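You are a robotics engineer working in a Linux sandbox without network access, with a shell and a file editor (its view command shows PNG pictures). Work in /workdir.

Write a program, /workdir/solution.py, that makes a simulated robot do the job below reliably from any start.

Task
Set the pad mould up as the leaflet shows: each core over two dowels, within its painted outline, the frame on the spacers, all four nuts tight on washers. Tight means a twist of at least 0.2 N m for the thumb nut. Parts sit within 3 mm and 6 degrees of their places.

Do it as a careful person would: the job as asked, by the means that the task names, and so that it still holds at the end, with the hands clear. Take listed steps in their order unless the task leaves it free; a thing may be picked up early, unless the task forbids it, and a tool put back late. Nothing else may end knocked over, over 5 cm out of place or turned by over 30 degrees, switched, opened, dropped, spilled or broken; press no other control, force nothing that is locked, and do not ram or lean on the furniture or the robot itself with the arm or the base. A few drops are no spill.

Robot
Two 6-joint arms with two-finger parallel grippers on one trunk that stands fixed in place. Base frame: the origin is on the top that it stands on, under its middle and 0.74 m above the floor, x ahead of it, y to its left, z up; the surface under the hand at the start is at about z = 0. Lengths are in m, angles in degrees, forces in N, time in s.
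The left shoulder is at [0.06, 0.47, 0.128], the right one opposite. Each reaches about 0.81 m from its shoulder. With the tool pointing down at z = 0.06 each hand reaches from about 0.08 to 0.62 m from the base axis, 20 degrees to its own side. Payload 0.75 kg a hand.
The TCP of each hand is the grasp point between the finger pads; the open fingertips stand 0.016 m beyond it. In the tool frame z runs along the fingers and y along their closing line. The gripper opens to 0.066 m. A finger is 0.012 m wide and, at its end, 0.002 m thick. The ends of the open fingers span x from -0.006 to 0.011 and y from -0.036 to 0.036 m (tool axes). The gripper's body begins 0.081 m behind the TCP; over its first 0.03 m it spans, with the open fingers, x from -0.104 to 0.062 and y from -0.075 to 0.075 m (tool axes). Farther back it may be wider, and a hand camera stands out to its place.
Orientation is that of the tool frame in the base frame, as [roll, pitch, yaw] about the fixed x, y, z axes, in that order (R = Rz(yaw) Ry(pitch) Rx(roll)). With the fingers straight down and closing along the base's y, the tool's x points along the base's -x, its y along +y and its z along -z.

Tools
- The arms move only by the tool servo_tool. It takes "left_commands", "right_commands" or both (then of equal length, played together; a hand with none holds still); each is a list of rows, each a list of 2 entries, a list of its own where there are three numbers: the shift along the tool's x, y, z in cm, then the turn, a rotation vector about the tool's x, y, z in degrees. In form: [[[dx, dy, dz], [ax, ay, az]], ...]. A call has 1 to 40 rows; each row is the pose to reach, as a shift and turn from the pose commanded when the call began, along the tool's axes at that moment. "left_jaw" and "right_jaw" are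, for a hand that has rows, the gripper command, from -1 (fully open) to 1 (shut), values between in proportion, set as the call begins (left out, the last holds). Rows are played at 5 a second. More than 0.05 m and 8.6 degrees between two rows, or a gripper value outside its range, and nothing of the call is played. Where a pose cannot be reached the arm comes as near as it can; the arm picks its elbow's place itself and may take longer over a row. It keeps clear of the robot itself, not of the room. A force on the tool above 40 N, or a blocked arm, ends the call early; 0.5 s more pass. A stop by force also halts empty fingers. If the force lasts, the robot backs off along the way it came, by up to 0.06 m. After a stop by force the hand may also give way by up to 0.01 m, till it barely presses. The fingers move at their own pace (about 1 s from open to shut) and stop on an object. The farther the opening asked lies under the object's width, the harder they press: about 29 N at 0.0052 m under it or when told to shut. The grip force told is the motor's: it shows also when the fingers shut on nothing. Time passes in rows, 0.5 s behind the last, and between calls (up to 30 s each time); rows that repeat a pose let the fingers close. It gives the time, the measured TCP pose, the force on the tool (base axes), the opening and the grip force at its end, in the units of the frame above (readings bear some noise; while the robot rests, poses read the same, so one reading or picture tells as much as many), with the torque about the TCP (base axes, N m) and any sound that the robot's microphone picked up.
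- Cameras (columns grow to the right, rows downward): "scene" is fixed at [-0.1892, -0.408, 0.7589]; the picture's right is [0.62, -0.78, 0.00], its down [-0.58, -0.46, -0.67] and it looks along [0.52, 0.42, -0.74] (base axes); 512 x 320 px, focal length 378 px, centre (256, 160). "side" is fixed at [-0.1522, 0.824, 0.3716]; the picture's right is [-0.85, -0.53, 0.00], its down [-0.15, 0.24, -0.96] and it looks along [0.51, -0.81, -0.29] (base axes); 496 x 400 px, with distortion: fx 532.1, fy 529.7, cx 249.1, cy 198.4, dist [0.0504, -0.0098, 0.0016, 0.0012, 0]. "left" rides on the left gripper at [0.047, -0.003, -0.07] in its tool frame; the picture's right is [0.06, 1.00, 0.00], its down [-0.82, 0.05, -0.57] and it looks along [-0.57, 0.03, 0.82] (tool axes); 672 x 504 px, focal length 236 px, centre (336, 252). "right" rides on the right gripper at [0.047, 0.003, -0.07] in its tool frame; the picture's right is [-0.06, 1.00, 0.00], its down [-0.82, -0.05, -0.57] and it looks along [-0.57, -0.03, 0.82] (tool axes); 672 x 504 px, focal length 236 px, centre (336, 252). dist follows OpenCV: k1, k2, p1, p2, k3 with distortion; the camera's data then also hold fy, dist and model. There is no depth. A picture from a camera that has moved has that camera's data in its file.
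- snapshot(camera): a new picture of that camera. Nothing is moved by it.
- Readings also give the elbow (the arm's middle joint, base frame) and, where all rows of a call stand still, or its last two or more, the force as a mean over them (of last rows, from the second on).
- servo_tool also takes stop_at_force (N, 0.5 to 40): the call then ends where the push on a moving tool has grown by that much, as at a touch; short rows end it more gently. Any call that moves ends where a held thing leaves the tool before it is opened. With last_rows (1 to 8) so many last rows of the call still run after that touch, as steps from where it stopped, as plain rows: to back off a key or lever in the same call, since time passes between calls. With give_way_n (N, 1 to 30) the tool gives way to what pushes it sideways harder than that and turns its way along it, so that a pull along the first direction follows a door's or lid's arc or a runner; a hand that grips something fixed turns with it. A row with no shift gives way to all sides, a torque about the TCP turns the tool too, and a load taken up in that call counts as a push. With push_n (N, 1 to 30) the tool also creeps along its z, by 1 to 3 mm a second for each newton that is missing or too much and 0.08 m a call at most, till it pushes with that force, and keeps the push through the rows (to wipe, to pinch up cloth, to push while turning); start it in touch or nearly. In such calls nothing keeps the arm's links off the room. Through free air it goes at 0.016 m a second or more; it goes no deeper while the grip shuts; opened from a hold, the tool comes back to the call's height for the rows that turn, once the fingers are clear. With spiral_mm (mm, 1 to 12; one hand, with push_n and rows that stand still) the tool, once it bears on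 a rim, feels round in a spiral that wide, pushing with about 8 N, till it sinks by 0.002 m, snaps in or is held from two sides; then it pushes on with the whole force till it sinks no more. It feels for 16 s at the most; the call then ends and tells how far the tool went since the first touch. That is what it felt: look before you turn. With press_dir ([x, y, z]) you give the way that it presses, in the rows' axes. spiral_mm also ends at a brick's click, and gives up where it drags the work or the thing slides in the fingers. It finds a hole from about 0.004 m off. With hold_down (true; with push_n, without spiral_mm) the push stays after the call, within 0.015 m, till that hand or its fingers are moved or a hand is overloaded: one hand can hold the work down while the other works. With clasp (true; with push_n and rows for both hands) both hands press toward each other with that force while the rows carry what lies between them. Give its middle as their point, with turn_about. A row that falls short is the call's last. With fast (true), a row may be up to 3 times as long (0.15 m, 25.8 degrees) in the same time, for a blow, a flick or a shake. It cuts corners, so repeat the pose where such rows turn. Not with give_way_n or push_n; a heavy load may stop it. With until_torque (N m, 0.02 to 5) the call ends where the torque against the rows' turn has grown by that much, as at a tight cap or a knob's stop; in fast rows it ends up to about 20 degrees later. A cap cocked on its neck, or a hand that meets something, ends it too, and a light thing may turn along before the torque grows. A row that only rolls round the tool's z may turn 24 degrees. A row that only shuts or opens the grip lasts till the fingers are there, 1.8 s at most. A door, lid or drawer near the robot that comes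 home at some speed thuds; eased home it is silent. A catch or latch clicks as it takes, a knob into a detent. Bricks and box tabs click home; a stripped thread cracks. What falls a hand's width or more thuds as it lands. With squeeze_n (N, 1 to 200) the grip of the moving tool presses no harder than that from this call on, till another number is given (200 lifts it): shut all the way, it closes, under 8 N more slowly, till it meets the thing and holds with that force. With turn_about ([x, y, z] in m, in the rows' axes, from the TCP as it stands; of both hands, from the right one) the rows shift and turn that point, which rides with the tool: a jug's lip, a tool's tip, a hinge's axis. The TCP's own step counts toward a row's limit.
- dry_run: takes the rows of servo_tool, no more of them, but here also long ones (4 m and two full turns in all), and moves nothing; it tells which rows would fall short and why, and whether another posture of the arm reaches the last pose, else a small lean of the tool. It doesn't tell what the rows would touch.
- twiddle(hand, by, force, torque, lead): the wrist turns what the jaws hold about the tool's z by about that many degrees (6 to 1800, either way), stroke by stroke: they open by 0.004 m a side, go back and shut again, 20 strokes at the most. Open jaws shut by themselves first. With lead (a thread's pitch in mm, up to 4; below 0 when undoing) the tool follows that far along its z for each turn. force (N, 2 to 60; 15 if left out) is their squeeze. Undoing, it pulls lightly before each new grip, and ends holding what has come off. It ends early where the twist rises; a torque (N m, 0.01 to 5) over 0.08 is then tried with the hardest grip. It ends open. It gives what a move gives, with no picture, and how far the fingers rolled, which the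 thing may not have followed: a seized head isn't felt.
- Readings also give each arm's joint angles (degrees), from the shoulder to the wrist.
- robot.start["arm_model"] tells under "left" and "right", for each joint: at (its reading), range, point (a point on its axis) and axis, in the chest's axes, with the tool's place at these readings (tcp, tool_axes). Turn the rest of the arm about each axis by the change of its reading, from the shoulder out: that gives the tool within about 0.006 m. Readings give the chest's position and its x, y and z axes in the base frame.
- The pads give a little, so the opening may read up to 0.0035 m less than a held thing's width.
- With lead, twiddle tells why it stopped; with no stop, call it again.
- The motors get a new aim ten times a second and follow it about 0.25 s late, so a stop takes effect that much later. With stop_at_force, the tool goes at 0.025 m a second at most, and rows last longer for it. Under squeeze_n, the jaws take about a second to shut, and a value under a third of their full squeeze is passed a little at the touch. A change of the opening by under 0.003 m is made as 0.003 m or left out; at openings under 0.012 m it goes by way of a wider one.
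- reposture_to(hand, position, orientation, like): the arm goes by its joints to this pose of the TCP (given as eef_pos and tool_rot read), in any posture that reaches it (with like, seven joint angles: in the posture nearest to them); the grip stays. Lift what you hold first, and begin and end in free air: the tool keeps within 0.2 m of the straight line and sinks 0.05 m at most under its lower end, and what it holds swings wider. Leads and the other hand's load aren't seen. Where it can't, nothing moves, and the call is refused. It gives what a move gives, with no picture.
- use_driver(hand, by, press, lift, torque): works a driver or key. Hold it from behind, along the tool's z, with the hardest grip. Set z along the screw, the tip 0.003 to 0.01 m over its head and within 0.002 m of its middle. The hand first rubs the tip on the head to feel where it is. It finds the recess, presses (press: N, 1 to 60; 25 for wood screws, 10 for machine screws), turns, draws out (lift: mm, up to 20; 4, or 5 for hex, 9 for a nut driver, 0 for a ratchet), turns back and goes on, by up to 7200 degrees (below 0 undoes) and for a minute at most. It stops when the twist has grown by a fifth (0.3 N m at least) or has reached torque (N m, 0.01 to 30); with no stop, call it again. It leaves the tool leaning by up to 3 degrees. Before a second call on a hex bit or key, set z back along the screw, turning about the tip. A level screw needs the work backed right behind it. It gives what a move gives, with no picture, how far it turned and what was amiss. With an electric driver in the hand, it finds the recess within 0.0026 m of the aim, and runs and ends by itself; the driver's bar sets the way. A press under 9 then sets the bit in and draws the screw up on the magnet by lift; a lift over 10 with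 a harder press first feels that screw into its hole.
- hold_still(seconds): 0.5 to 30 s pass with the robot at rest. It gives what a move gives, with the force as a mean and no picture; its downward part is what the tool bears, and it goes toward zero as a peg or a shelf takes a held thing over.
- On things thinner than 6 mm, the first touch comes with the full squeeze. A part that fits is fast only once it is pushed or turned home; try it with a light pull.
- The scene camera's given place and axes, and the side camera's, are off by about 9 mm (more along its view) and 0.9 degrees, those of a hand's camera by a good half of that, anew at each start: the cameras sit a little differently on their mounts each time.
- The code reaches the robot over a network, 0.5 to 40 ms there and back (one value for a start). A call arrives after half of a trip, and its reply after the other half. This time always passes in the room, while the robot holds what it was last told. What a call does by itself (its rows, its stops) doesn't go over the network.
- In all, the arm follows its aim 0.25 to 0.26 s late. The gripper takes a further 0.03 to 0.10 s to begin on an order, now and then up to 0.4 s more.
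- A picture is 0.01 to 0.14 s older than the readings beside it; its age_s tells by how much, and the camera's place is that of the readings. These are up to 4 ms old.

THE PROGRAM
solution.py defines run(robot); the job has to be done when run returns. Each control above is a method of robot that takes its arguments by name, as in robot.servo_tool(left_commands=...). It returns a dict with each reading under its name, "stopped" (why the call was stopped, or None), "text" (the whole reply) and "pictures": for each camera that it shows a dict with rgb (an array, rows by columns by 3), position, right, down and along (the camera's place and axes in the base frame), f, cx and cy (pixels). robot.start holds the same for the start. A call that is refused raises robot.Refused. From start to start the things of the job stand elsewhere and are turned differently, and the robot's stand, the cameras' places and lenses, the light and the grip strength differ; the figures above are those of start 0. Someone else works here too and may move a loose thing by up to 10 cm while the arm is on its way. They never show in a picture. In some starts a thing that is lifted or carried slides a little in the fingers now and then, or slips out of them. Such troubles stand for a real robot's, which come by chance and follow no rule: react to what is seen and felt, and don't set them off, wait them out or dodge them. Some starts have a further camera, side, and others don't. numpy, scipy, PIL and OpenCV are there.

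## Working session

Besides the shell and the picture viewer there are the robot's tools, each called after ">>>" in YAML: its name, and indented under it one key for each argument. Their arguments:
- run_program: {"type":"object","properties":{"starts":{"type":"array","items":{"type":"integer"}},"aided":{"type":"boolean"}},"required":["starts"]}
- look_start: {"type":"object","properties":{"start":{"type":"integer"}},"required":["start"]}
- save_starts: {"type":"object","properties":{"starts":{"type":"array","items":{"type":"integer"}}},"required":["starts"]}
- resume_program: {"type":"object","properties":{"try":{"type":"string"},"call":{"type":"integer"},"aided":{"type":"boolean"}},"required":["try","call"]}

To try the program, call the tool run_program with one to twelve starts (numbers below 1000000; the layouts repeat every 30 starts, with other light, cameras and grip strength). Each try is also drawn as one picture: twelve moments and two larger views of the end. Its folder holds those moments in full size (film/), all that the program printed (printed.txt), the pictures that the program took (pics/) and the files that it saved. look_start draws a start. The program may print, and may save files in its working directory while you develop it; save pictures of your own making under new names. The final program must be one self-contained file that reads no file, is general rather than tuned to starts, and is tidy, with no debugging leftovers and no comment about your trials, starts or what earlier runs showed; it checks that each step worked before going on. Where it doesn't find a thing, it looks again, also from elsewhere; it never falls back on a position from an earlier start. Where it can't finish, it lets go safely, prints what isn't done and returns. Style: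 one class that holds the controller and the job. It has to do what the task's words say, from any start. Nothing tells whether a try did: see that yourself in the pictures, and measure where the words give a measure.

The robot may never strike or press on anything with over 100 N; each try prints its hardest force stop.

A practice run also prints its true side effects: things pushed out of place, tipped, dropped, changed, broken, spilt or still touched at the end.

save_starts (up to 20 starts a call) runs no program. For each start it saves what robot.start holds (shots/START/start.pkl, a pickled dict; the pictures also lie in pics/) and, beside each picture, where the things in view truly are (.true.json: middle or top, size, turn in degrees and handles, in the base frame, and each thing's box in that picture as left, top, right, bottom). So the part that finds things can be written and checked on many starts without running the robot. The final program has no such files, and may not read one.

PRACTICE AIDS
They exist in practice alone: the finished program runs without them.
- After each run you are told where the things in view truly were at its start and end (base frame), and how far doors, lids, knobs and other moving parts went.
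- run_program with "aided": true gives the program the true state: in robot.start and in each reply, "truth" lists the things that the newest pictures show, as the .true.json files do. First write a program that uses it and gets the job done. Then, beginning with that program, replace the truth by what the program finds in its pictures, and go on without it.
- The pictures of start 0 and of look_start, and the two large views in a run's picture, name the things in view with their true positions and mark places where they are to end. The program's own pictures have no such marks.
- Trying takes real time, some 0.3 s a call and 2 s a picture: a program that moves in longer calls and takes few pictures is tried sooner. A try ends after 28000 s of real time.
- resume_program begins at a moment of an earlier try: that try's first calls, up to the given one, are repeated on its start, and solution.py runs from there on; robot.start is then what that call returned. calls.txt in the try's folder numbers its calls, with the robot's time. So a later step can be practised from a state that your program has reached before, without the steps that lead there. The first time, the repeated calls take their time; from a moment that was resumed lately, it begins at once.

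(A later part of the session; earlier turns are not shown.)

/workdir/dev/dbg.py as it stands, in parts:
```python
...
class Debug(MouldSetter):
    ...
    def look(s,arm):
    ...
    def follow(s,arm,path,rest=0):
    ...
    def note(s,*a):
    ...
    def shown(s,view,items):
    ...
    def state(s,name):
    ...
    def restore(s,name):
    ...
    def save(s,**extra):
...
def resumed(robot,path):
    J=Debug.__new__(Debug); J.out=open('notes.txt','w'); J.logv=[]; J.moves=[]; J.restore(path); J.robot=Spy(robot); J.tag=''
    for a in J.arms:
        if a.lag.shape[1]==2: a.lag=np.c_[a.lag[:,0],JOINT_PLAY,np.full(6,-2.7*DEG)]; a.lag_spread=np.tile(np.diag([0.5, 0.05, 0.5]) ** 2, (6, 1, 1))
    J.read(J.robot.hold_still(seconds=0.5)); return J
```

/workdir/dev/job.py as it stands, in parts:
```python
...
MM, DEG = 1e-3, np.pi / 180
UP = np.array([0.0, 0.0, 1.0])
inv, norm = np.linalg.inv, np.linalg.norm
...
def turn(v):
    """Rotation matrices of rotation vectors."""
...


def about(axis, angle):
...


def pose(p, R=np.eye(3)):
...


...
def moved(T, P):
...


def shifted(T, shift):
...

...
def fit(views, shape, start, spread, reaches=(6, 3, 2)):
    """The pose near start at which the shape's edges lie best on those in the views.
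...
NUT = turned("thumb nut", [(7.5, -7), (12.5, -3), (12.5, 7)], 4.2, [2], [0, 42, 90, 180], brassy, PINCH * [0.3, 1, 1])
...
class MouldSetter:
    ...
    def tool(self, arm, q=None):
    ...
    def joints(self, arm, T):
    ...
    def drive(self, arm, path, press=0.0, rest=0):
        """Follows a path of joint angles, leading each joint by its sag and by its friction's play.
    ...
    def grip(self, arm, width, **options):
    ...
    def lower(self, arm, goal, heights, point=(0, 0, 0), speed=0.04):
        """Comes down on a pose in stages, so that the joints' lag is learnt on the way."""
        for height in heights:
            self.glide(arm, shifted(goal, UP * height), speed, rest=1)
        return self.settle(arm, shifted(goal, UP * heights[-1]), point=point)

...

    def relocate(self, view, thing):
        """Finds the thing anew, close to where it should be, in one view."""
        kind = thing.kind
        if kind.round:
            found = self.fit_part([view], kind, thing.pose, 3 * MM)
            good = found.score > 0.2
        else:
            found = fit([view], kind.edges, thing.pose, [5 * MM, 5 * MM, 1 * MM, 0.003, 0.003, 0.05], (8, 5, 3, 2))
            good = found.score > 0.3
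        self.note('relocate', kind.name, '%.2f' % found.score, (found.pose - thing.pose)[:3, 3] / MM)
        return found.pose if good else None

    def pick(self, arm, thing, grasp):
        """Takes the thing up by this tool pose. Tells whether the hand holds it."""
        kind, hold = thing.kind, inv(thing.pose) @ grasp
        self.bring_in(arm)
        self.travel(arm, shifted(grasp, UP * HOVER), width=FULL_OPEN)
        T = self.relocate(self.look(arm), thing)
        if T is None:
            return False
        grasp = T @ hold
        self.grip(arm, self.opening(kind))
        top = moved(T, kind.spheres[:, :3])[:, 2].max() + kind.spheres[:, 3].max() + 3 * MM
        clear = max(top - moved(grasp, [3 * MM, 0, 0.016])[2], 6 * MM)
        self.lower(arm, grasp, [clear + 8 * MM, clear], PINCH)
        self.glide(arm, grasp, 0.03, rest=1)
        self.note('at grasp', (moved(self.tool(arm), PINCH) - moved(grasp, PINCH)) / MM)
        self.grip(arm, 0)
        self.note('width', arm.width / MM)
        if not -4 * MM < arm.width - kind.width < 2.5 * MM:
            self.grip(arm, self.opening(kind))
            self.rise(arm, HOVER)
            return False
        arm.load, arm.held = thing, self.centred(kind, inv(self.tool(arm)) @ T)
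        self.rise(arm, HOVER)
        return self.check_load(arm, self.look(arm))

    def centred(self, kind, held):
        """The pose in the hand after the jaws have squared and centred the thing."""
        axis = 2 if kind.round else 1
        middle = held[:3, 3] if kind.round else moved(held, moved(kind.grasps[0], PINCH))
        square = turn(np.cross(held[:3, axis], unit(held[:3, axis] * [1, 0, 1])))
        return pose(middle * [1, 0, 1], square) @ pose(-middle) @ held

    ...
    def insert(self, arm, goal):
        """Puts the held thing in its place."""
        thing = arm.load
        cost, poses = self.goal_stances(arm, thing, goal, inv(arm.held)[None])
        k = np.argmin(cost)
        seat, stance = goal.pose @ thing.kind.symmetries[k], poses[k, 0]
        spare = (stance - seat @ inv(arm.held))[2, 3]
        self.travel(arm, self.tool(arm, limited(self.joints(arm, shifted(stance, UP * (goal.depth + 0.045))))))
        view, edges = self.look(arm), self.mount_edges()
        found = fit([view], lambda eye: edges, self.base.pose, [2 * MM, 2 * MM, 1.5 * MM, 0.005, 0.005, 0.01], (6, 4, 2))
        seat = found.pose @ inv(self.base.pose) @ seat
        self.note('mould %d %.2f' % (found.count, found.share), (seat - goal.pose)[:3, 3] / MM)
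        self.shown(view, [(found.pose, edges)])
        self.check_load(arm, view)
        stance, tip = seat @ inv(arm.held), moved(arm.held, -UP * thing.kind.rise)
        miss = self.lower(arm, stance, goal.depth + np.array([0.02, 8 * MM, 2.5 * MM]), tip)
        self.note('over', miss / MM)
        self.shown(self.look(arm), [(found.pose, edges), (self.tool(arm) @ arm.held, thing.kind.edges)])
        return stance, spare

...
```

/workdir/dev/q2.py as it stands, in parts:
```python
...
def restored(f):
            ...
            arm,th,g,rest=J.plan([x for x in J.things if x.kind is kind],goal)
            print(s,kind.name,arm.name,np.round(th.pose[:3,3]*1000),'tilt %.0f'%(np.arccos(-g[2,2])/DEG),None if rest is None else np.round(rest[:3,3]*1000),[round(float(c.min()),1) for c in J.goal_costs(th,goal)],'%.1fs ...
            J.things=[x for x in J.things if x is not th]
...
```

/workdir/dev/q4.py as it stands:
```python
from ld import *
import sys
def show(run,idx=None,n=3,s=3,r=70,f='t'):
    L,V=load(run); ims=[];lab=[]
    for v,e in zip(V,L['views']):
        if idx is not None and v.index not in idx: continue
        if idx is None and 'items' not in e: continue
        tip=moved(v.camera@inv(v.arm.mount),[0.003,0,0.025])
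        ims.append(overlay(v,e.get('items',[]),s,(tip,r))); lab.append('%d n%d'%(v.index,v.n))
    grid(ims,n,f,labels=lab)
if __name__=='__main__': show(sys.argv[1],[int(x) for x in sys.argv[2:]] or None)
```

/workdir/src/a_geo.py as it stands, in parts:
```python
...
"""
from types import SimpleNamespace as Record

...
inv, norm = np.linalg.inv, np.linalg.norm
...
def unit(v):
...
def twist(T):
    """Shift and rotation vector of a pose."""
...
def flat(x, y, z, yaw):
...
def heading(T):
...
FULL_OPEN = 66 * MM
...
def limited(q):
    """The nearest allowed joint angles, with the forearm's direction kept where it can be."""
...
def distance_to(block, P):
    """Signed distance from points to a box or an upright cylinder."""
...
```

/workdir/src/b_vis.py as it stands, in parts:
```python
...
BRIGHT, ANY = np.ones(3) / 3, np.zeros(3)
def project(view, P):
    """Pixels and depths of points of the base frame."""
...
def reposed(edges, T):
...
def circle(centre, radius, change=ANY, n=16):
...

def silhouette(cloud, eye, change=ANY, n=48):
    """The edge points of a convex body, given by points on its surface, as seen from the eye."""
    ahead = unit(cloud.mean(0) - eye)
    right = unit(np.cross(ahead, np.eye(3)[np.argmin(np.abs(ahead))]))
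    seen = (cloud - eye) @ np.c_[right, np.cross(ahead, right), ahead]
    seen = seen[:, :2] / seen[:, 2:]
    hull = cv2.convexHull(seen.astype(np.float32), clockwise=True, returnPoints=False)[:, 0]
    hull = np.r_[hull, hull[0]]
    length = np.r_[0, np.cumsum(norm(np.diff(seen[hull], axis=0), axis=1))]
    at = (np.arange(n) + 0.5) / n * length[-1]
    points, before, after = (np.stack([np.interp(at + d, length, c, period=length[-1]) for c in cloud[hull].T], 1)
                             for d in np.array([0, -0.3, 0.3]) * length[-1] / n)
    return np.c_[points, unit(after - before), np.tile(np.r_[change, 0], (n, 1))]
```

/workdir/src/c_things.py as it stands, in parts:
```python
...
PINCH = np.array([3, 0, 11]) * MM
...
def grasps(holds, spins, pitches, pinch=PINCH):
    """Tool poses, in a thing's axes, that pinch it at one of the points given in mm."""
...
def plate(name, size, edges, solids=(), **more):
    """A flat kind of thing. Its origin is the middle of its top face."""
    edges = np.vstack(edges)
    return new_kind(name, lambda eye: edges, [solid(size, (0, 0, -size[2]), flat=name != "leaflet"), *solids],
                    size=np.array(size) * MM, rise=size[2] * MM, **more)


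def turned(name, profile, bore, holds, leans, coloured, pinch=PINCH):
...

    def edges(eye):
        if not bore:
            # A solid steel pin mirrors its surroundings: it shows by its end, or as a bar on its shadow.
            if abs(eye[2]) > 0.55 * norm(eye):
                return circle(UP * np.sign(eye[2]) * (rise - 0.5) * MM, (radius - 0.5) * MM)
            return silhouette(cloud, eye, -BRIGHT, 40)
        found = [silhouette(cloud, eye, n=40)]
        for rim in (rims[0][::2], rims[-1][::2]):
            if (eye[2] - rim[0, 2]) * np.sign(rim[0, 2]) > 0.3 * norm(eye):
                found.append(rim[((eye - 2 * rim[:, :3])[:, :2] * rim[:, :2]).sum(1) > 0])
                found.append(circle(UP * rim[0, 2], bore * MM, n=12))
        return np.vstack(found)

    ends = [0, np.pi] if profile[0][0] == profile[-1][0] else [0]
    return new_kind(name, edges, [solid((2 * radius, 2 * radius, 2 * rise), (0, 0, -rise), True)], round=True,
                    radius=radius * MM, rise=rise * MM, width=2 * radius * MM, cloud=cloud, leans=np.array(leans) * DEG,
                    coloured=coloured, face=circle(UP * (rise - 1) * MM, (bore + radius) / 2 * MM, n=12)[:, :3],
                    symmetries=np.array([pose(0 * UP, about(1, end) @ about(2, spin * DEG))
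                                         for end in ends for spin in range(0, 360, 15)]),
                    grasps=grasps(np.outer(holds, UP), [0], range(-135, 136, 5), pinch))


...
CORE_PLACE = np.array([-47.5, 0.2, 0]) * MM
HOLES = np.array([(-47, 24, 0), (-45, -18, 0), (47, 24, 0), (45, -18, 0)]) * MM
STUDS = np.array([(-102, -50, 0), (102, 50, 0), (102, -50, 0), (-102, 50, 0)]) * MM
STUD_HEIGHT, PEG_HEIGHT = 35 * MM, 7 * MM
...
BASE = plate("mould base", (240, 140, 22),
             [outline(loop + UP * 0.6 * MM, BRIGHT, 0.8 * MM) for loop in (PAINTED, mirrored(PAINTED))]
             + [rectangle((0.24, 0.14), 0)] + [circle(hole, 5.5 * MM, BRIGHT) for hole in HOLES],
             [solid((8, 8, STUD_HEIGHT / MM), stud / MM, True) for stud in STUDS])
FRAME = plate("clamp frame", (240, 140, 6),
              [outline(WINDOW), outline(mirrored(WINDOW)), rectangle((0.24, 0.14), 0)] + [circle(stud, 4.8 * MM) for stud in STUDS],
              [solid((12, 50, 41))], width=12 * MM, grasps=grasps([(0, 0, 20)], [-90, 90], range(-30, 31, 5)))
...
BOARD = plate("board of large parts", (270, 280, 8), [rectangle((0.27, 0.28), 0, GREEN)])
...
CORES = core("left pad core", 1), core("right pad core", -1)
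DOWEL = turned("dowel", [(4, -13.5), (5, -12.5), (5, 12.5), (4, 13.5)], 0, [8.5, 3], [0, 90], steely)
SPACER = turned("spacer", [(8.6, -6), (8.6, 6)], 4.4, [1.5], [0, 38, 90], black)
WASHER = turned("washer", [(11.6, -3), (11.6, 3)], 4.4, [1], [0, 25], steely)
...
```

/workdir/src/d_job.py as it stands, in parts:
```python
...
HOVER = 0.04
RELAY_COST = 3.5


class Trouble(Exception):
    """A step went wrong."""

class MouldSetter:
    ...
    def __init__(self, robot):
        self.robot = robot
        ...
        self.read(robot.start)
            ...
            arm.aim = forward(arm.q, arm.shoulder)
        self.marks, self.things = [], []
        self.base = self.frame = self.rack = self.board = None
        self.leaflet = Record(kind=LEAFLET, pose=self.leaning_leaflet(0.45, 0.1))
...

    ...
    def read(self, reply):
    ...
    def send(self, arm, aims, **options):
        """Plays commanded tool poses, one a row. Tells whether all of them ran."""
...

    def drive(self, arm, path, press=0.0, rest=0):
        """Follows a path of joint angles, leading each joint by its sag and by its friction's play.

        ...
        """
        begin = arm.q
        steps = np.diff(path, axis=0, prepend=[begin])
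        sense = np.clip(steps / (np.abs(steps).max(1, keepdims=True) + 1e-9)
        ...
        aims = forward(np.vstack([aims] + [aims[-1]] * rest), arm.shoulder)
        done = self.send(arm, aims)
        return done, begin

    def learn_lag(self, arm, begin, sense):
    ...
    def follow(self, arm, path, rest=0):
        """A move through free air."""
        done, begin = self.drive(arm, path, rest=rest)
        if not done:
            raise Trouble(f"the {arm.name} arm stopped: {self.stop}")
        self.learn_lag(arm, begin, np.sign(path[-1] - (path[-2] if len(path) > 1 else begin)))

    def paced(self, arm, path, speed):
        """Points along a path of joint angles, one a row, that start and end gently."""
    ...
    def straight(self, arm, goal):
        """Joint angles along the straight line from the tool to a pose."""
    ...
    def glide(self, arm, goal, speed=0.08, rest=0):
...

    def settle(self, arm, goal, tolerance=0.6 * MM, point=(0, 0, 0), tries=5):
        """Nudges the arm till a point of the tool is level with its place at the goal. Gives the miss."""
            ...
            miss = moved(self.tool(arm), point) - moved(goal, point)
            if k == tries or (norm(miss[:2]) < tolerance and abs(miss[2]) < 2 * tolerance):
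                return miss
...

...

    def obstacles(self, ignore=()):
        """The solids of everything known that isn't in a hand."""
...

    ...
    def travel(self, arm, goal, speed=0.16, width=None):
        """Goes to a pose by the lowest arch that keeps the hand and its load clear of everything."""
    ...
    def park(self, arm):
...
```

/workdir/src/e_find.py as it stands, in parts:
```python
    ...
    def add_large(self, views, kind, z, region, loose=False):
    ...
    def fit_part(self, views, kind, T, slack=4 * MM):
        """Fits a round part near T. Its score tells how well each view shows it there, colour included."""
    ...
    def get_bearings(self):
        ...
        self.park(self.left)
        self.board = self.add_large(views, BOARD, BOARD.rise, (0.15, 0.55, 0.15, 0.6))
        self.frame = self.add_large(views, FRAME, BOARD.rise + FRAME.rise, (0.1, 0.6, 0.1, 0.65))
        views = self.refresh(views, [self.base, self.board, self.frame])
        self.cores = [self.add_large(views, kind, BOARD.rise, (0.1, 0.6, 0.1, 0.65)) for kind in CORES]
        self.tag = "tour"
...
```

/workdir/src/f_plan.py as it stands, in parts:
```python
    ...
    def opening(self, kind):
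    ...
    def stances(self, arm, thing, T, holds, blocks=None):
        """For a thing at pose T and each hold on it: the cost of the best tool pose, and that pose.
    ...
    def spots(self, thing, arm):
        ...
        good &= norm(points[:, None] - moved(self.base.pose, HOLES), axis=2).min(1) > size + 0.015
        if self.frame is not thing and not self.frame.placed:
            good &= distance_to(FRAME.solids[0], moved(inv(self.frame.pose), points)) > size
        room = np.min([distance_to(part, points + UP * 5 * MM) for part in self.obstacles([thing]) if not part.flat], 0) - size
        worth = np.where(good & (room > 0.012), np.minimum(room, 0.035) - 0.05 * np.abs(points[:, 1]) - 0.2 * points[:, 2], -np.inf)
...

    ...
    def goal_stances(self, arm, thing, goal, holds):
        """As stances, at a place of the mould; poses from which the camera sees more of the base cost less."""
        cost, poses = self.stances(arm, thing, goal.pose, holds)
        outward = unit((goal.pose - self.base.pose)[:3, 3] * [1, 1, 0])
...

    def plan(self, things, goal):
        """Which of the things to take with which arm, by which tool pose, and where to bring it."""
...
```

```bash
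cd /workdir; cat > solution.py <<'E'
import sys; sys.path.insert(0,'/workdir/dev')
from dbg import *
def run(robot):
    J=resumed(robot,'/workdir/runs/016_start1/s2.pkl'); arm=J.right
    try:
        T0=J.tool(arm); c=(T0@arm.held)[:3,3]; T0=pose(T0[:3,3],turn(np.cross(T0[:3,2],-UP))@T0[:3,:3])
        def nut():
            v=J.look(arm); T=J.tool(arm,v.q)@arm.held
            f=max((fit([v],NUT.edges,pose([c[0],c[1],T[2,3]+dz]),[1*MM,1*MM,2*MM,.1,.1,0],(6,4,2)) for dz in (-.004,0,.004)),key=lambda f:f.score); J.shown(v,[(f.pose,NUT.edges)])
            J.note('   nut',moved(inv(J.base.pose),f.pose[:3,3])/MM,f.pose[:2,2]/DEG,'%.2f'%f.score); return f.pose[2,3]
        def go(a,dz,speed=.16):
            T=shifted(pose(c,about(2,-a*DEG))@pose(-c)@T0,UP*dz)
            n=int(abs(a-go.a)/8)+1; A=np.linspace(go.a,a,n+1)[1:]; Z=np.linspace(go.z,dz,n+1)[1:]
            path=J.joints(arm,np.array([shifted(pose(c,about(2,-x*DEG))@pose(-c)@T0,UP*z) for x,z in zip(A,Z)]))
            J.drive(arm,path,rest=1); go.a,go.z=a,dz
            J.note('go',a,'%.1f'%(dz/MM),moved(inv(J.base.pose),(J.tool(arm)@arm.held)[:3,3])/MM,J.reply['right_wrist_force'],J.reply['right_ft_torque'][2],'lag5 %.1f'%((path[-1,5]-arm.q[5])/DEG),'w %.1f'%(arm.width/MM))
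        go.a=go.z=0
        for dz in (-3,-6,-9): go(0,dz*MM)
        nut()
        z=-7*MM
        for k in range(4):
            go(120,z); go(240,z); nut()
            go(240,z+2*MM); J.grip(arm,.034); h=nut(); z=h-c[2]; go(0,z); J.grip(arm,0); z-=3*MM; go(0,z)
    finally: J.save()
E
```

```text
(no output)
```

>>> resume_program:
  try: "016_start1"
  call: 134

```text
start 1: the program ran to its end; ended at 271 s after 41 calls; force stops 0; side effects: mould nut2 is still touched; picture: runs/019_start1/film.png
truly, at the start (base frame, m): mould base middle [0.343, 0.107, 0.029], turned -97.0 degrees; left pad core middle [0.269, 0.327, 0.026], turned -180.0 degrees; right pad core middle [0.229, 0.494, 0.026], turned -100.0 degrees; clamp frame middle [0.484, 0.443, 0.032], turned -15.0 degrees; dowel pin middle [0.206, -0.11, 0.005], turned -69.0 degrees; spacer sleeve middle [0.361, -0.053, 0.008], turned -179.0 degrees; thick washer middle [0.323, -0.099, 0.018], turned 90.0 degrees; dowel pin middle [0.258, -0.107, 0.022], turned 61.0 degrees; spacer sleeve middle [0.483, -0.2, 0.014], turned -65.0 degrees; thick washer middle [0.323, -0.153, 0.018], turned 90.0 degrees; dowel pin middle [0.445, -0.182, 0.022], turned -166.0 degrees; spacer sleeve middle [0.481, -0.138, 0.014], turned -100.0 degrees; thick washer middle [0.323, -0.207, 0.018], turned 90.0 degrees; dowel pin middle [0.425, -0.248, 0.022], turned 162.0 degrees; spacer sleeve middle [0.44, -0.221, 0.014], turned -7.0 degrees; thick washer middle [0.323, -0.261, 0.018], turned 90.0 degrees
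truly, at the end (base frame, m): mould base middle [0.343, 0.107, 0.029], turned -97.0 degrees; left pad core middle [0.269, 0.327, 0.026], turned -180.0 degrees; right pad core middle [0.229, 0.494, 0.026], turned -100.0 degrees; clamp frame middle [0.484, 0.443, 0.032], turned -15.0 degrees; dowel pin middle [0.206, -0.11, 0.005], turned -69.0 degrees; spacer sleeve middle [0.361, -0.053, 0.008], turned -179.0 degrees; thick washer middle [0.323, -0.099, 0.018], turned 90.0 degrees; dowel pin middle [0.258, -0.107, 0.022], turned 61.0 degrees; spacer sleeve middle [0.483, -0.2, 0.014], turned -65.0 degrees; thick washer middle [0.323, -0.153, 0.018], turned 90.0 degrees; spacer sleeve middle [0.481, -0.138, 0.014], turned -100.0 degrees; dowel pin middle [0.425, -0.248, 0.022], turned 162.0 degrees; spacer sleeve middle [0.44, -0.221, 0.014], turned -7.0 degrees; thumb nut middle [0.495, -0.297, 0.009], turned -30.0 degrees; thumb nut middle [0.071, -0.235, 0.007], turned 115.0 degrees; thumb nut middle [0.281, 0.011, 0.054], turned -7.0 degrees
calls 41 sim 271.2 real 35 in calls 34
```

```bash
cd /workdir; cat runs/019_start1/notes.txt; cd dev; python3 -c "
from q4 import *
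show('019_start1',[0,1,2,4,6,8],6,2,52)"
```

```text
2 go 0 -3.0 [102.5 -50.3 36.9] [0.7, 0.0, 6.9] 0.0 lag5 -0.0 w 24.2
3 go 0 -6.0 [102.5 -50.3 36.9] [-3.2, -5.7, 6.9] -0.1 lag5 -0.0 w 24.2
4 go 0 -9.0 [102.5 -50.3 36.8] [0.4, 0.3, 13.3] -0.0 lag5 -0.0 w 24.2
5    nut [102.2 -49.2 38.4] [-1.7 -0.8] 0.74
6 go 120 -7.0 [102.1 -50.3 35.6] [-6.1, -14.6, 0.3] 0.2 lag5 0.1 w 23.9
7 go 240 -7.0 [102.1 -49.9 35.4] [5.6, 10.0, 1.5] 0.2 lag5 -0.0 w 23.7
8    nut [101.5 -50.7 37.9] [ 1.2 -0.9] 0.73
9 go 240 -5.0 [102.1 -50.  35.4] [-5.8, -13.1, 1.3] 0.1 lag5 -0.0 w 23.7
11    nut [101.6 -50.9 37.8] [ 0.9 -0.6] 0.60
12 go 0 0.9 [102.2 -49.3 39. ] [3.9, 9.1, -1.8] -0.2 lag5 -0.4 w 33.8
14 go 0 -2.1 [102.3 -49.5 38.9] [3.9, 8.5, 10.1] -0.1 lag5 0.0 w 23.7
15 go 120 -2.1 [102.7 -50.5 38.5] [-6.9, -15.2, 2.5] 0.1 lag5 0.1 w 23.7
16 go 240 -2.1 [101.6 -50.2 37.9] [2.0, 4.1, 0.2] 0.2 lag5 0.1 w 23.7
17    nut [101.3 -50.6 37. ] [ 1.2 -0.7] 0.76
18 go 240 -0.1 [101.7 -50.2 37.9] [-5.6, -13.2, -0.5] 0.2 lag5 0.0 w 23.7
20    nut [101.2 -51.  37.4] [ 0.8 -1.3] 0.64
21 go 0 0.5 [103.1 -50.3 37. ] [2.0, 4.2, -1.8] -0.1 lag5 -0.3 w 33.8
23 go 0 -2.5 [102.5 -50.5 36.9] [4.2, 7.7, 10.8] -0.0 lag5 0.1 w 23.9
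24 go 120 -2.5 [101.7 -50.3 36.7] [-3.1, -7.6, 2.6] 0.2 lag5 0.1 w 23.7
25 go 240 -2.5 [102.1 -49.7 36.2] [5.4, 12.1, 0.2] 0.2 lag5 0.2 w 23.7
26    nut [101.3 -50.7 36.3] [ 2.1 -1.1] 0.81
27 go 240 -0.5 [102.1 -49.7 36.2] [-5.2, -14.2, 0.0] 0.1 lag5 0.1 w 23.7
29    nut [101.2 -50.8 36.5] [ 1.5 -0.8] 0.60
30 go 0 -0.4 [103.4 -50.3 35.7] [1.1, 2.8, -1.0] -0.2 lag5 -0.3 w 33.8
32 go 0 -3.4 [102.8 -50.5 36. ] [0.7, -0.4, 8.2] -0.0 lag5 0.0 w 23.9
33 go 120 -3.4 [101.3 -50.1 35.5] [-4.8, -10.3, 0.9] 0.2 lag5 0.1 w 23.9
34 go 240 -3.4 [102.5 -49.5 35. ] [3.2, 7.1, -0.2] 0.1 lag5 -0.1 w 23.9
35    nut [101.4 -50.6 35.2] [ 1. -1.2] 0.70
36 go 240 -1.4 [102.5 -49.5 34.9] [-4.7, -10.6, 0.1] -0.1 lag5 -0.1 w 23.9
38    nut [101.2 -50.9 35.7] [ 1.2 -1.2] 0.64
39 go 0 -1.3 [103.1 -50.8 34.5] [0.1, -1.4, -2.3] -0.2 lag5 -0.4 w 33.8
41 go 0 -4.3 [102.9 -51.2 34.9] [-0.4, -0.5, 7.2] 0.0 lag5 -0.1 w 23.9
```

```bash
cd /workdir; python3 - <<'E'
p='src/c_things.py'; s=open(p).read()
s=s.replace('''                    size=np.array(size) * MM, rise=size[2] * MM, **more)''','''                    size=np.array(size) * MM, rise=size[2] * MM,
                    cloud=(np.mgrid[:2, :2, :2].reshape(3, -1).T - [0.5, 0.5, 1]) * size * MM, **more)''')
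s+='''STUD_TOP = np.vstack([circle(UP * STUD_HEIGHT + UP * z * MM, r * MM, n=24)[:, :3] for r, z in ((3, 0), (4, -1), (4, -11))])
THREAD_PITCH, NUT_SEAT = 1.25 * MM, 31 * MM


def stud_edges(stud, eye):
    edges = silhouette(STUD_TOP + stud, eye, n=32)
    return edges[edges[:, 2] > STUD_HEIGHT - 10.5 * MM]


def place(kind, at, height, depth, guide=None):
    """A place in the base's axes. A part goes in by depth; guide gives the edges of its hole or stud."""
    return Record(kind=kind, pose=pose(at + UP * height * MM), depth=depth * MM, guide=guide and partial(guide, at))


PLACES = ([place(DOWEL, hole, 3, 10.5, lambda hole, eye: circle(hole, 5.5 * MM, BRIGHT, 24)) for hole in HOLES]
          + [place(kind, CORE_PLACE * [side, 1, 1], 0, 16.5) for kind, side in zip(CORES, (1, -1))]
          + [place(SPACER, stud, 6, 35, stud_edges) for stud in STUDS]
          + [place(FRAME, 0 * UP, 18, 23)]
          + [place(WASHER, stud, 21, 17, stud_edges) for stud in STUDS]
          + [place(NUT, stud, 37.5, 4.5, stud_edges) for stud in STUDS])
'''
open(p,'w').write(s)
p='src/a_geo.py'; s=open(p).read()
s=s.replace("from types import","from functools import partial\nfrom types import")
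open(p,'w').write(s)
p='src/b_vis.py'; s=open(p).read()
s=s.replace('''def silhouette(''','''def without(view, bodies):
    """The view with what these convex bodies, given by points, hide left out."""
    hidden = np.zeros(view.free.shape, np.uint8)
    for points in bodies:
        cv2.fillConvexPoly(hidden, cv2.convexHull(np.clip(project(view, points)[0], -9000, 9000).astype(np.int32)), 1)
    return Record(**{**vars(view), "free": view.free & (cv2.dilate(hidden, np.ones((3, 3), np.uint8)) == 0)})


def silhouette(''')
open(p,'w').write(s)
p='src/d_job.py'; s=open(p).read()
s=s.replace("def drive(self, arm, path, press=0.0, rest=0):","def drive(self, arm, path, press=0.0, rest=0, **options):")
s=s.replace('''        done = self.send(arm, aims)
        return done, begin
''','''        return self.send(arm, aims, **options)
''')
s=s.replace('''        done, begin = self.drive(arm, path, rest=rest)
        if not done:''','''        begin = arm.q
        if not self.drive(arm, path, rest=rest):''')
s=s.replace("self.base = self.frame = self.rack = self.board = None","self.base = None")
s=s.replace('''    def obstacles(self''','''    def known(self, kind, placed=False):
        return [thing for thing in self.things if thing.kind is kind and thing.placed == placed]

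    def obstacles(self''')
open(p,'w').write(s)
p='src/f_plan.py'; s=open(p).read()
s=s.replace('''        if self.frame is not thing and not self.frame.placed:
            good &= distance_to(FRAME.solids[0], moved(inv(self.frame.pose), points)) > size
''','''        for frame in self.known(FRAME) + self.known(FRAME, True):
            good &= (distance_to(FRAME.solids[0], moved(inv(frame.pose), points)) > size) | (frame is thing)
''')
a=s.index("        cost, poses = self.stances(arm, thing, goal.pose, holds)"); b=s.index("    def plan(")
s=s[:a]+'''        cost, poses = self.stances(arm, thing, self.base.pose @ goal.pose, holds)
        outward = self.base.pose[:3, :3] @ unit(goal.pose[:3, 3] * [1, 1, 0])
        return cost + 0.5 * (1 + poses[..., :3, 0] @ outward) * thing.kind.round, poses

'''+s[b:]
s+='''
    def plan_stroke(self, nut, seat):
        """The arm, and the tool poses round the nut at its seat, for a long and easy clockwise stroke."""
        options, holds = [], NUT.grasps[NUT.grasps[:, 2, 2] < -0.7]
        for arm in self.arms:
            cost, poses = (np.concatenate([part[::-1]] * 2) for part in self.stances(arm, nut, seat, holds))
            smooth = np.abs(np.diff(self.joints(arm, poses), axis=0)).max(-1) < 40 * DEG
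            options += [((cost[i:i + n + 1, j].mean() + 1) / n, arm, poses[i:i + n + 1, j])
                        for i, j in zip(*np.nonzero(np.isfinite(cost[:24]))) for n in range(2, 19) if smooth[i:i + n, j].all()]
        cost, arm, poses = min(options, key=lambda option: option[0], default=(np.inf, None, None))
        if not np.isfinite(cost):
            raise Trouble("no hand can turn the nut")
        return arm, poses[0], (len(poses) - 1) * 15 * DEG
'''
open(p,'w').write(s)
p='src/e_find.py'; s=open(p).read()
s=s.replace("self.board = self.add_large","board = self.add_large").replace("self.frame = self.add_large","frame = self.add_large")
s=s.replace("[self.base, self.board, self.frame]","[self.base, board, frame]").replace("self.rack","rack")
s=s.replace("        self.cores = [self.add_large(views, kind, BOARD.rise, (0.1, 0.6, 0.1, 0.65)) for kind in CORES]","        for kind in CORES:\n            self.add_large(views, kind, BOARD.rise, (0.1, 0.6, 0.1, 0.65))")
open(p,'w').write(s)
E
cat > src/g_handle.py <<'E'

    # ------------------------------------------------------------------------------ handling

    def lower(self, arm, goal, heights, point, speed=0.04):
        """Comes down on a pose in stages, so that the joints' lag is learnt on the way."""
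        for height in heights:
            self.glide(arm, shifted(goal, UP * height), speed, rest=1)
        return self.settle(arm, shifted(goal, UP * heights[-1]), point=point)

    def sink(self, arm, stance, height, press=0.0):
        """Moves down to this height over the stance, in touch with things. Gives the height reached."""
        if not self.drive(arm, self.paced(arm, self.straight(arm, shifted(stance, UP * height)), 0.02), press, rest=1):
            raise Trouble(f"the {arm.name} arm stopped: {self.stop}")
        self.note('  sink', '%.1f' % (height / MM), (self.tool(arm) - stance)[:3, 3] / MM, self.reply[arm.name + '_wrist_force'])
        return (self.tool(arm) - stance)[2, 3]

    def rise(self, arm, height):
        self.follow(arm, self.paced(arm, limited(self.straight(arm, shifted(self.tool(arm), UP * height))), 0.06), rest=1)

    def hover(self, arm, T, width=None):
        """Goes as near to a pose as the arm's reach allows, with the other arm out of the way."""
        other = self.left if arm is self.right else self.right
        if other.side * self.tool(other)[1, 3] < 0.3:
            self.park(other)
        self.travel(arm, self.tool(arm, limited(self.joints(arm, T))), width=width)

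    def forget(self, thing):
        self.things = [other for other in self.things if other is not thing]
        self.missed.append(thing)

    def relocate(self, view, thing):
        """Finds the thing anew, close to where it should be, in one view."""
        kind = thing.kind
        if kind.round:
            found = self.fit_part([view], kind, thing.pose, 3 * MM)
        else:
            found = fit([view], kind.edges, thing.pose, [5 * MM, 5 * MM, 1 * MM, 0.003, 0.003, 0.05], (8, 5, 3, 2))
        self.note('  relocate', kind.name, '%.2f' % found.score, (found.pose - thing.pose)[:3, 3] / MM)
        self.shown(view, [(thing.pose, kind.edges), (found.pose, kind.edges)])
        if found.score < (0.18 if kind.round else 0.3):
            self.forget(thing)
            raise Trouble(f"the {kind.name} isn't where it was")
        thing.pose = found.pose

    def gripping(self, arm, kind):
        return -4 * MM < arm.width - kind.width < 2.5 * MM

    def pick(self, arm, thing, grasp):
        """Takes the thing up by this tool pose."""
        kind, hold = thing.kind, inv(thing.pose) @ grasp
        self.hover(arm, shifted(grasp, UP * HOVER), FULL_OPEN)
        self.relocate(self.look(arm), thing)
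        grasp = thing.pose @ hold
        thing.failed.append((arm.name, grasp))
        self.grip(arm, self.opening(kind))
        clear = max(moved(thing.pose, kind.cloud)[:, 2].max() + 3 * MM - moved(grasp, [3 * MM, 0, 0.016])[2], 6 * MM)
        self.lower(arm, grasp, [clear + 8 * MM, clear], PINCH)
        self.glide(arm, grasp, 0.03, rest=1)
        miss = self.settle(arm, grasp, 1.2 * MM, PINCH, 3, 0.8 * MM)
        self.grip(arm, 0)
        self.note('  at grasp', miss / MM, 'width', arm.width / MM)
        if not self.gripping(arm, kind):
            self.forget(thing)
            raise Trouble(f"the fingers missed the {kind.name}")
        arm.load, arm.held = thing, self.centred(kind, inv(self.tool(arm)) @ thing.pose)
        self.rise(arm, HOVER)
        self.measure_load(arm, self.look(arm))

    def centred(self, kind, held):
        """The pose in the hand after the jaws have squared and centred the thing."""
        axis = 2 if kind.round else 1
        middle = held[:3, 3] if kind.round else moved(held, moved(kind.grasps[0], PINCH))
        square = turn(np.cross(held[:3, axis], unit(held[:3, axis] * [1, 0, 1])))
        return pose(middle * [1, 0, 1], square) @ pose(-middle) @ held

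    def measure_load(self, arm, view):
        """Checks that the thing is still in the hand, and measures how it sits there."""
        kind, pinch = arm.load.kind, self.tool(arm, view.q) @ pose(PINCH)
        if not self.gripping(arm, kind):
            raise Trouble(f"the {kind.name} has slipped out of the fingers")
        local = pose(-PINCH) @ arm.held
        shape = kind.close_edges if kind.round else kind.edges

        def edges(eye):
            return reposed(shape(moved(inv(local), eye)), local)

        spread = [1.5 * MM, 0.2 * MM, 0.4 * MM, 0.004, 0.03, 0.004] if kind.round else [2 * MM, MM, MM, 0.02, 0.05, 0.05]
        found = fit([view], edges, pinch, spread, (6, 4, 2))
        self.note('  in hand', '%.2f' % found.score, twist(inv(pinch) @ found.pose) / [MM, MM, MM, DEG, DEG, DEG], 'w %.1f' % (arm.width / MM))
        self.shown(view, [(pinch @ local, shape), (found.pose @ local, shape)])
        if found.score > 0.3:
            arm.held = inv(self.tool(arm, view.q)) @ found.pose @ local

    def let_go(self, arm, T):
        thing = arm.load
        self.grip(arm, self.opening(thing.kind))
        arm.load, thing.pose = None, T
        self.rise(arm, HOVER)

    def set_down(self, arm, rest):
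        thing = arm.load
        for final in (False, True):
            cost, poses = self.stances(arm, thing, rest, inv(arm.held)[None])
            if not np.isfinite(cost.min()):
                raise Trouble(f"the {thing.kind.name} can't be set down as planned")
            goal = poses[np.argmin(cost), 0]
            if not final:
                self.hover(arm, shifted(goal, UP * HOVER))
                self.measure_load(arm, self.look(arm))
        self.lower(arm, goal, [0.012, 4 * MM], PINCH)
        self.sink(arm, goal, -1 * MM, 1)
        thing.failed = []
        self.let_go(arm, shifted(rest, (self.tool(arm) @ arm.held - rest)[:3, 3] * [1, 1, 0]))

    # ------------------------------------------------------------------------------ building

    def sight_mould(self, view, goal):
        """The pose of a place of the mould as this view shows it. Notes where the base is now."""
        arm, framed = view.arm, bool(self.known(FRAME, True))
        load = [moved(self.tool(arm, view.q) @ arm.held, arm.load.kind.cloud)] if arm.load else []
        parts = [moved(thing.pose, thing.kind.cloud) for thing in self.things if thing.placed and thing.kind is not FRAME]
        top = reposed(FRAME.edges(UP), pose(UP * 18 * MM)) if framed else BASE.edges(UP)
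        found = fit([without(view, load + parts)], lambda eye: top, self.base.pose, [2 * MM, 2 * MM, 1.5 * MM, 0.005, 0.005, 0.01], (7, 4, 2))
        self.note('  mould %d %.2f' % (found.count, found.share), (found.pose @ goal.pose - self.base.pose @ goal.pose)[:3, 3] / MM)
        self.shown(view, [(found.pose, top)])
        if found.count < 25 or found.share < 0.5:
            raise Trouble("the mould isn't seen where it was")
        self.move_base(found.pose)
        if goal.guide:
            near = fit([without(view, load)], goal.guide, found.pose, [0.6 * MM, 0.6 * MM, 0, 0, 0, 0], (3, 2))
            self.note('  guide %d %.2f' % (near.count, near.share), (near.pose - found.pose)[:3, 3] / MM)
            self.shown(view, [(near.pose, goal.guide)])
            found = near if near.count > 9 and near.share > 0.6 else found
        return found.pose @ goal.pose

    def move_base(self, T):
        shift = flat(*T[:2, 3], BASE.rise, heading(T)) @ inv(self.base.pose)
        for thing in self.things:
            if thing.placed or thing is self.base:
                thing.pose = shift @ thing.pose

    def insert(self, arm, goal):
        """Lowers the held thing into its place, feeling round for it if need be, and lets go."""
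        thing, kind = arm.load, goal.kind
        cost, poses = self.goal_stances(arm, thing, goal, inv(arm.held)[None])
        k = np.argmin(cost)
        spare = (poses[k, 0] - self.base.pose @ goal.pose @ kind.symmetries[k] @ inv(arm.held))[2, 3]
        back = -unit(poses[k, 0, :3, 0] * [1, 1, 0]) * (0.09 if kind is FRAME else 0 if kind.round else 0.03)
        self.hover(arm, shifted(poses[k, 0], UP * (goal.depth + 0.04) + back))
        view = self.look(arm)
        self.measure_load(arm, view)
        seat = self.sight_mould(view, goal) @ kind.symmetries[k]
        stance = seat @ inv(arm.held)
        tip = moved(inv(stance), seat[:3, 3] - UP * kind.rise)
        self.lower(arm, stance, goal.depth + np.array([0.03, 0.02, 8 * MM]), tip)
        for offset in SEARCH:
            aim = shifted(stance, about(2, heading(stance)) @ offset)
            miss = self.lower(arm, aim, [goal.depth + 3 * MM], tip, 0.02)
            self.note('  over', offset / MM, miss / MM)
            if self.sink(arm, aim, goal.depth - 4 * MM, 3) < goal.depth - 2.3 * MM:
                break
        else:
            raise Trouble(f"the {kind.name} doesn't go into its place")
        aim = shifted(aim, (moved(self.tool(arm), tip) - moved(aim, tip)) * [1, 1, 0])
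        if kind is not NUT:
            self.sink(arm, aim, spare + 0.5 * MM)
        self.let_go(arm, self.base.pose @ goal.pose)

    def height_over(self, view, seat, kind, heights):
        """How high a thing of this kind is seen over its seat; None if it isn't there."""
        shape = kind.close_edges if kind.round else kind.edges
        spread = [0.4 * MM, 0.4 * MM, 2 * MM, 0.02, 0.02, 0] if kind.round else [MM, MM, 2 * MM, 0.01, 0.01, 0.02]
        found = max((fit([view], shape, shifted(seat, UP * height), spread, (4, 3, 2)) for height in heights), key=lambda f: f.score)
        self.note('  seated', kind.name, '%.2f' % found.score, twist(inv(seat) @ found.pose) / [MM, MM, MM, DEG, DEG, DEG])
        self.shown(view, [(found.pose, shape)])
        return (found.pose - seat)[2, 3] if found.score > 0.25 else None

    def confirm(self, arm, thing, goal):
        """Looks whether the thing is down in its place."""
        self.grip(arm, FULL_OPEN)
        view, thing.placed = self.look(arm), True
        height = self.height_over(view, self.sight_mould(view, goal), goal.kind, np.arange(0, goal.depth + 3 * MM, 4 * MM))

    def turning(self, arm, start, centre, angles, drop=0.0):
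        """Joint angles that turn the tool clockwise round an upright axis, from one angle to another."""
        n = int(np.ceil(abs(angles[1] - angles[0]) / (7.8 * DEG))) + 1
        share = np.r_[np.arange(n - 1) + 0.6, n - 1] / (n - 1)
        poses = pose(centre - UP * drop * share[:, None], about(2, -np.interp(share, [0, 1], angles))) @ pose(-centre) @ start
        return limited(self.joints(arm, poses))

    def tighten(self, nut, goal):
        """Turns the nut down, stroke by stroke, till it resists with enough twist."""
        seat = self.base.pose @ pose(goal.pose[:3, 3] * [1, 1, 0] + UP * NUT_SEAT)
        arm, start, sweep = self.plan_stroke(nut, seat)
        hold, height = inv(seat) @ start, (nut.pose - seat)[2, 3]
        self.note('TIGHTEN', arm.name, 'tilt %.0f sweep %.0f' % (np.arccos(-start[2, 2]) / DEG, sweep / DEG))
        self.hover(arm, shifted(start, UP * (height + HOVER)), FULL_OPEN)
        view = self.look(arm)
        seat = shifted(self.sight_mould(view, goal), UP * (NUT_SEAT - goal.pose[2, 3]))
        self.height_over(view, seat, NUT, [0, 4 * MM, 8 * MM])
        self.grip(arm, self.opening(NUT))
        self.lower(arm, shifted(seat @ hold, UP * height), [0.02, 0.012], PINCH)
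        for k in range(int(9 * 2 * np.pi / sweep)):
            start = shifted(seat @ hold, UP * height)
            miss = self.settle(arm, start, 1.2 * MM, PINCH, 3, 1.2 * MM)
            self.grip(arm, 0)
            if not self.gripping(arm, NUT):
                raise Trouble("the fingers missed the nut")
            drop, before = THREAD_PITCH * sweep / (2 * np.pi), self.tool(arm)
            done = self.drive(arm, self.turning(arm, start, seat[:3, 3], (0, sweep), drop), 2 * (k == 0), until_torque=TWIST)
            turned = (heading(before) - heading(self.tool(arm)) + 0.3) % (2 * np.pi) - 0.3
            self.note('  stroke', miss / MM, 'h %.1f turned %.0f' % (height / MM, turned / DEG), self.reply[arm.name + '_ft_torque'], 'w %.1f' % (arm.width / MM), '' if done else self.stop)
            self.grip(arm, self.opening(NUT))
            height = max(height - drop, 0)
            if not done:
                break
            self.follow(arm, self.turning(arm, shifted(seat @ hold, UP * height), seat[:3, 3], (turned, 0)), rest=1)
        self.rise(arm, HOVER)
        self.grip(arm, FULL_OPEN)
        view = self.look(arm)
        self.height_over(view, shifted(self.sight_mould(view, goal), UP * (NUT_SEAT - goal.pose[2, 3])), NUT, [0, 4 * MM])
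        nut.pose = seat

    def install(self, goal):
        kind = goal.kind
        for _ in range(4):
            arm, thing, grasp, rest = self.plan(self.known(kind), goal)
            self.note('PICK', kind.name, arm.name, thing.pose[:3, 3] / MM, 'tilt %.0f' % (np.arccos(-grasp[2, 2]) / DEG), '' if rest is None else rest[:3, 3] / MM)
            self.pick(arm, thing, grasp)
            if rest is None:
                self.insert(arm, goal)
                self.confirm(arm, thing, goal)
                if kind is NUT:
                    self.tighten(thing, goal)
                return
            self.set_down(arm, rest)
E
python3 - <<'E'
p='/workdir/src/d_job.py'; s=open(p).read()
s=s.replace("RELAY_COST = 3.5\n",'''RELAY_COST = 3.5
TWIST = 0.3
SEARCH = [r * MM * np.array([np.cos(a * DEG), np.sin(a * DEG), 0])
          for r, angles in ((0, (0, 0)), (1.6, (0, 180, 60, 240, 120, 300)), (3, (0, 180, 45, 225, 135, 315, 90, 270))) for a in angles]
''')
s=s.replace("self.marks, self.things = [], []","self.marks, self.things, self.missed = [], [], []")
s=s.replace("point=(0, 0, 0), tries=5):","point=(0, 0, 0), tries=5, height=1.5 * MM):").replace("abs(miss[2]) < 2 * tolerance","abs(miss[2]) < height")
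open(p,'w').write(s)
p='/workdir/src/c_things.py'; s=open(p).read()
a=s.index("    def edges(eye):\n        if not bore"); b=s.index("    ends = [0, np.pi]")
s=s[:a]+'''    def close_edges(eye):
        found = [silhouette(cloud, eye, n=40)]
        for rim in (rims[0][::2], rims[-1][::2]):
            if (eye[2] - rim[0, 2]) * np.sign(rim[0, 2]) > 0.3 * norm(eye):
                found.append(rim[((eye - 2 * rim[:, :3])[:, :2] * rim[:, :2]).sum(1) > 0] if bore else rim)
                found += [circle(UP * rim[0, 2], bore * MM, n=12)] * bool(bore)
        return np.vstack(found)

    def edges(eye):
        if bore:
            return close_edges(eye)
        # A solid steel pin mirrors its surroundings: from afar it shows by its end, or as a bar on its shadow.
        if abs(eye[2]) > 0.55 * norm(eye):
            return circle(UP * np.sign(eye[2]) * (rise - 0.5) * MM, (radius - 0.5) * MM)
        return silhouette(cloud, eye, -BRIGHT, 40)

'''+s[b:]
s=s.replace("coloured=coloured, face","close_edges=close_edges, coloured=coloured, face")
open(p,'w').write(s)
p='/workdir/dev/dbg.py'; s=open(p).read()
s=s.replace("J.restore(path); J.robot","J.missed=[]; J.restore(path); J.robot")
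open(p,'w').write(s)
E
sh dev/mk.sh
cat > solution.py <<'E'
import sys; sys.path.insert(0,'/workdir/dev')
from dbg import *
def run(robot):
    J=resumed(robot,'/workdir/runs/013_start5/s0.pkl')
    try:
        for k,goal in enumerate(PLACES):
            J.install(goal); J.state('p%d.pkl'%k)
    finally: J.save()
E
cd dev; python3 - <<'E'
from q2 import *
J=restored('/workdir/runs/013_start5/s0.pkl')
for g in PLACES:
    t=time.time(); arm,th,gr,rest=J.plan(J.known(g.kind),g); th.placed=True; th.pose=J.base.pose@g.pose
    print(g.kind.name,arm.name,rest is None,'%.1f'%(time.time()-t),end='; ')
    if g.kind is NUT:
        t=time.time(); a,s,w=J.plan_stroke(th,shifted(th.pose,-UP*.0065)); print(a.name,np.arccos(-s[2,2])/DEG,w/DEG,time.time()-t)
E
```

```text
dowel right True 2.5; dowel right True 1.8; dowel right True 1.1; dowel right True 0.7; left pad core left True 0.0; right pad core left True 0.0; spacer right True 1.3; spacer right True 0.9; spacer right True 0.7; spacer right True 0.6; clamp frame left True 0.0; washer right True 1.3; washer right True 0.8; washer right True 0.5; washer right True 0.5; thumb nut right True 0.4; left 0.0 270.0 0.2591547966003418
thumb nut right True 0.2; right 29.99999999999998 105.0 0.09690189361572266
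thumb nut right True 0.2; left 14.999999999999995 150.0 0.12346196174621582
thumb nut right True 0.3; right 0.0 270.0 0.2997477054595947
```

>>> resume_program:
  try: "013_start5"
  call: 104

```text
start 5: the program crashed; ended at 610 s after 353 calls; force stops 0; side effects: mould frame is still touched; picture: runs/020_start5/film.png
truly, at the start (base frame, m): mould base middle [0.244, 0.013, 0.029], turned 167.0 degrees; left pad core middle [0.276, 0.219, 0.026], turned -178.0 degrees; right pad core middle [0.245, 0.381, 0.026], turned -107.0 degrees; clamp frame middle [0.411, 0.292, 0.032], turned -88.0 degrees; dowel pin middle [0.427, -0.362, 0.022], turned -101.0 degrees; spacer sleeve middle [0.387, -0.199, 0.014], turned 90.0 degrees; thick washer middle [0.323, -0.199, 0.018], turned 90.0 degrees; dowel pin middle [0.465, -0.289, 0.022], turned -149.0 degrees; spacer sleeve middle [0.39, -0.287, 0.014], turned 90.0 degrees; thick washer middle [0.323, -0.253, 0.018], turned 90.0 degrees; dowel pin middle [0.499, -0.171, 0.014], turned 27.0 degrees; spacer sleeve middle [0.475, -0.204, 0.014], turned -171.0 degrees; thick washer middle [0.323, -0.307, 0.018], turned 90.0 degrees; dowel pin middle [0.467, -0.332, 0.022], turned -144.0 degrees; spacer sleeve middle [0.486, -0.243, 0.014], turned -93.0 degrees; thick washer middle [0.323, -0.361, 0.018], turned 90.0 degrees
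truly, at the end (base frame, m): mould base middle [0.245, 0.013, 0.029], turned 167.0 degrees; left pad core middle [0.291, 0.003, 0.038], turned 167.0 degrees; right pad core middle [0.197, 0.025, 0.038], turned 167.0 degrees; clamp frame middle [0.212, -0.043, 0.069], turned 168.0 degrees; dowel pin middle [0.285, -0.021, 0.021], turned -118.0 degrees; spacer sleeve middle [0.156, 0.084, 0.026], turned -154.0 degrees; thick washer middle [0.323, -0.199, 0.018], turned 90.0 degrees; dowel pin middle [0.292, 0.021, 0.021], turned 169.0 degrees; spacer sleeve middle [0.355, 0.039, 0.026], turned 145.0 degrees; thick washer middle [0.323, -0.253, 0.018], turned 90.0 degrees; dowel pin middle [0.193, 0.0, 0.021], turned 143.0 degrees; spacer sleeve middle [0.333, -0.058, 0.026], turned -170.0 degrees; thick washer middle [0.323, -0.307, 0.018], turned 90.0 degrees; dowel pin middle [0.204, 0.041, 0.021], turned 39.0 degrees; spacer sleeve middle [0.134, -0.014, 0.026], turned -68.0 degrees; thick washer middle [0.323, -0.361, 0.018], turned 90.0 degrees
calls 353 sim 610.5 real 207 in calls 195
Traceback (most recent call last):
  File "solution.py", line 7, in run
    J.install(goal); J.state('p%d.pkl'%k)
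    ~~~~~~~~~^^^^^^
  File "/workdir/dev/job.py", line 1420, in install
    self.insert(arm, goal)
    ~~~~~~~~~~~^^^^^^^^^^^
  File "/workdir/dev/job.py", line 1341, in insert
    seat = self.sight_mould(view, goal) @ kind.symmetries[k]
           ~~~~~~~~~~~~~~~~^^^^^^^^^^^^
  File "/workdir/dev/job.py", line 1316, in sight_mould
    raise Trouble("the mould isn't seen where it was")
job.Trouble: the mould isn't seen where it was
```

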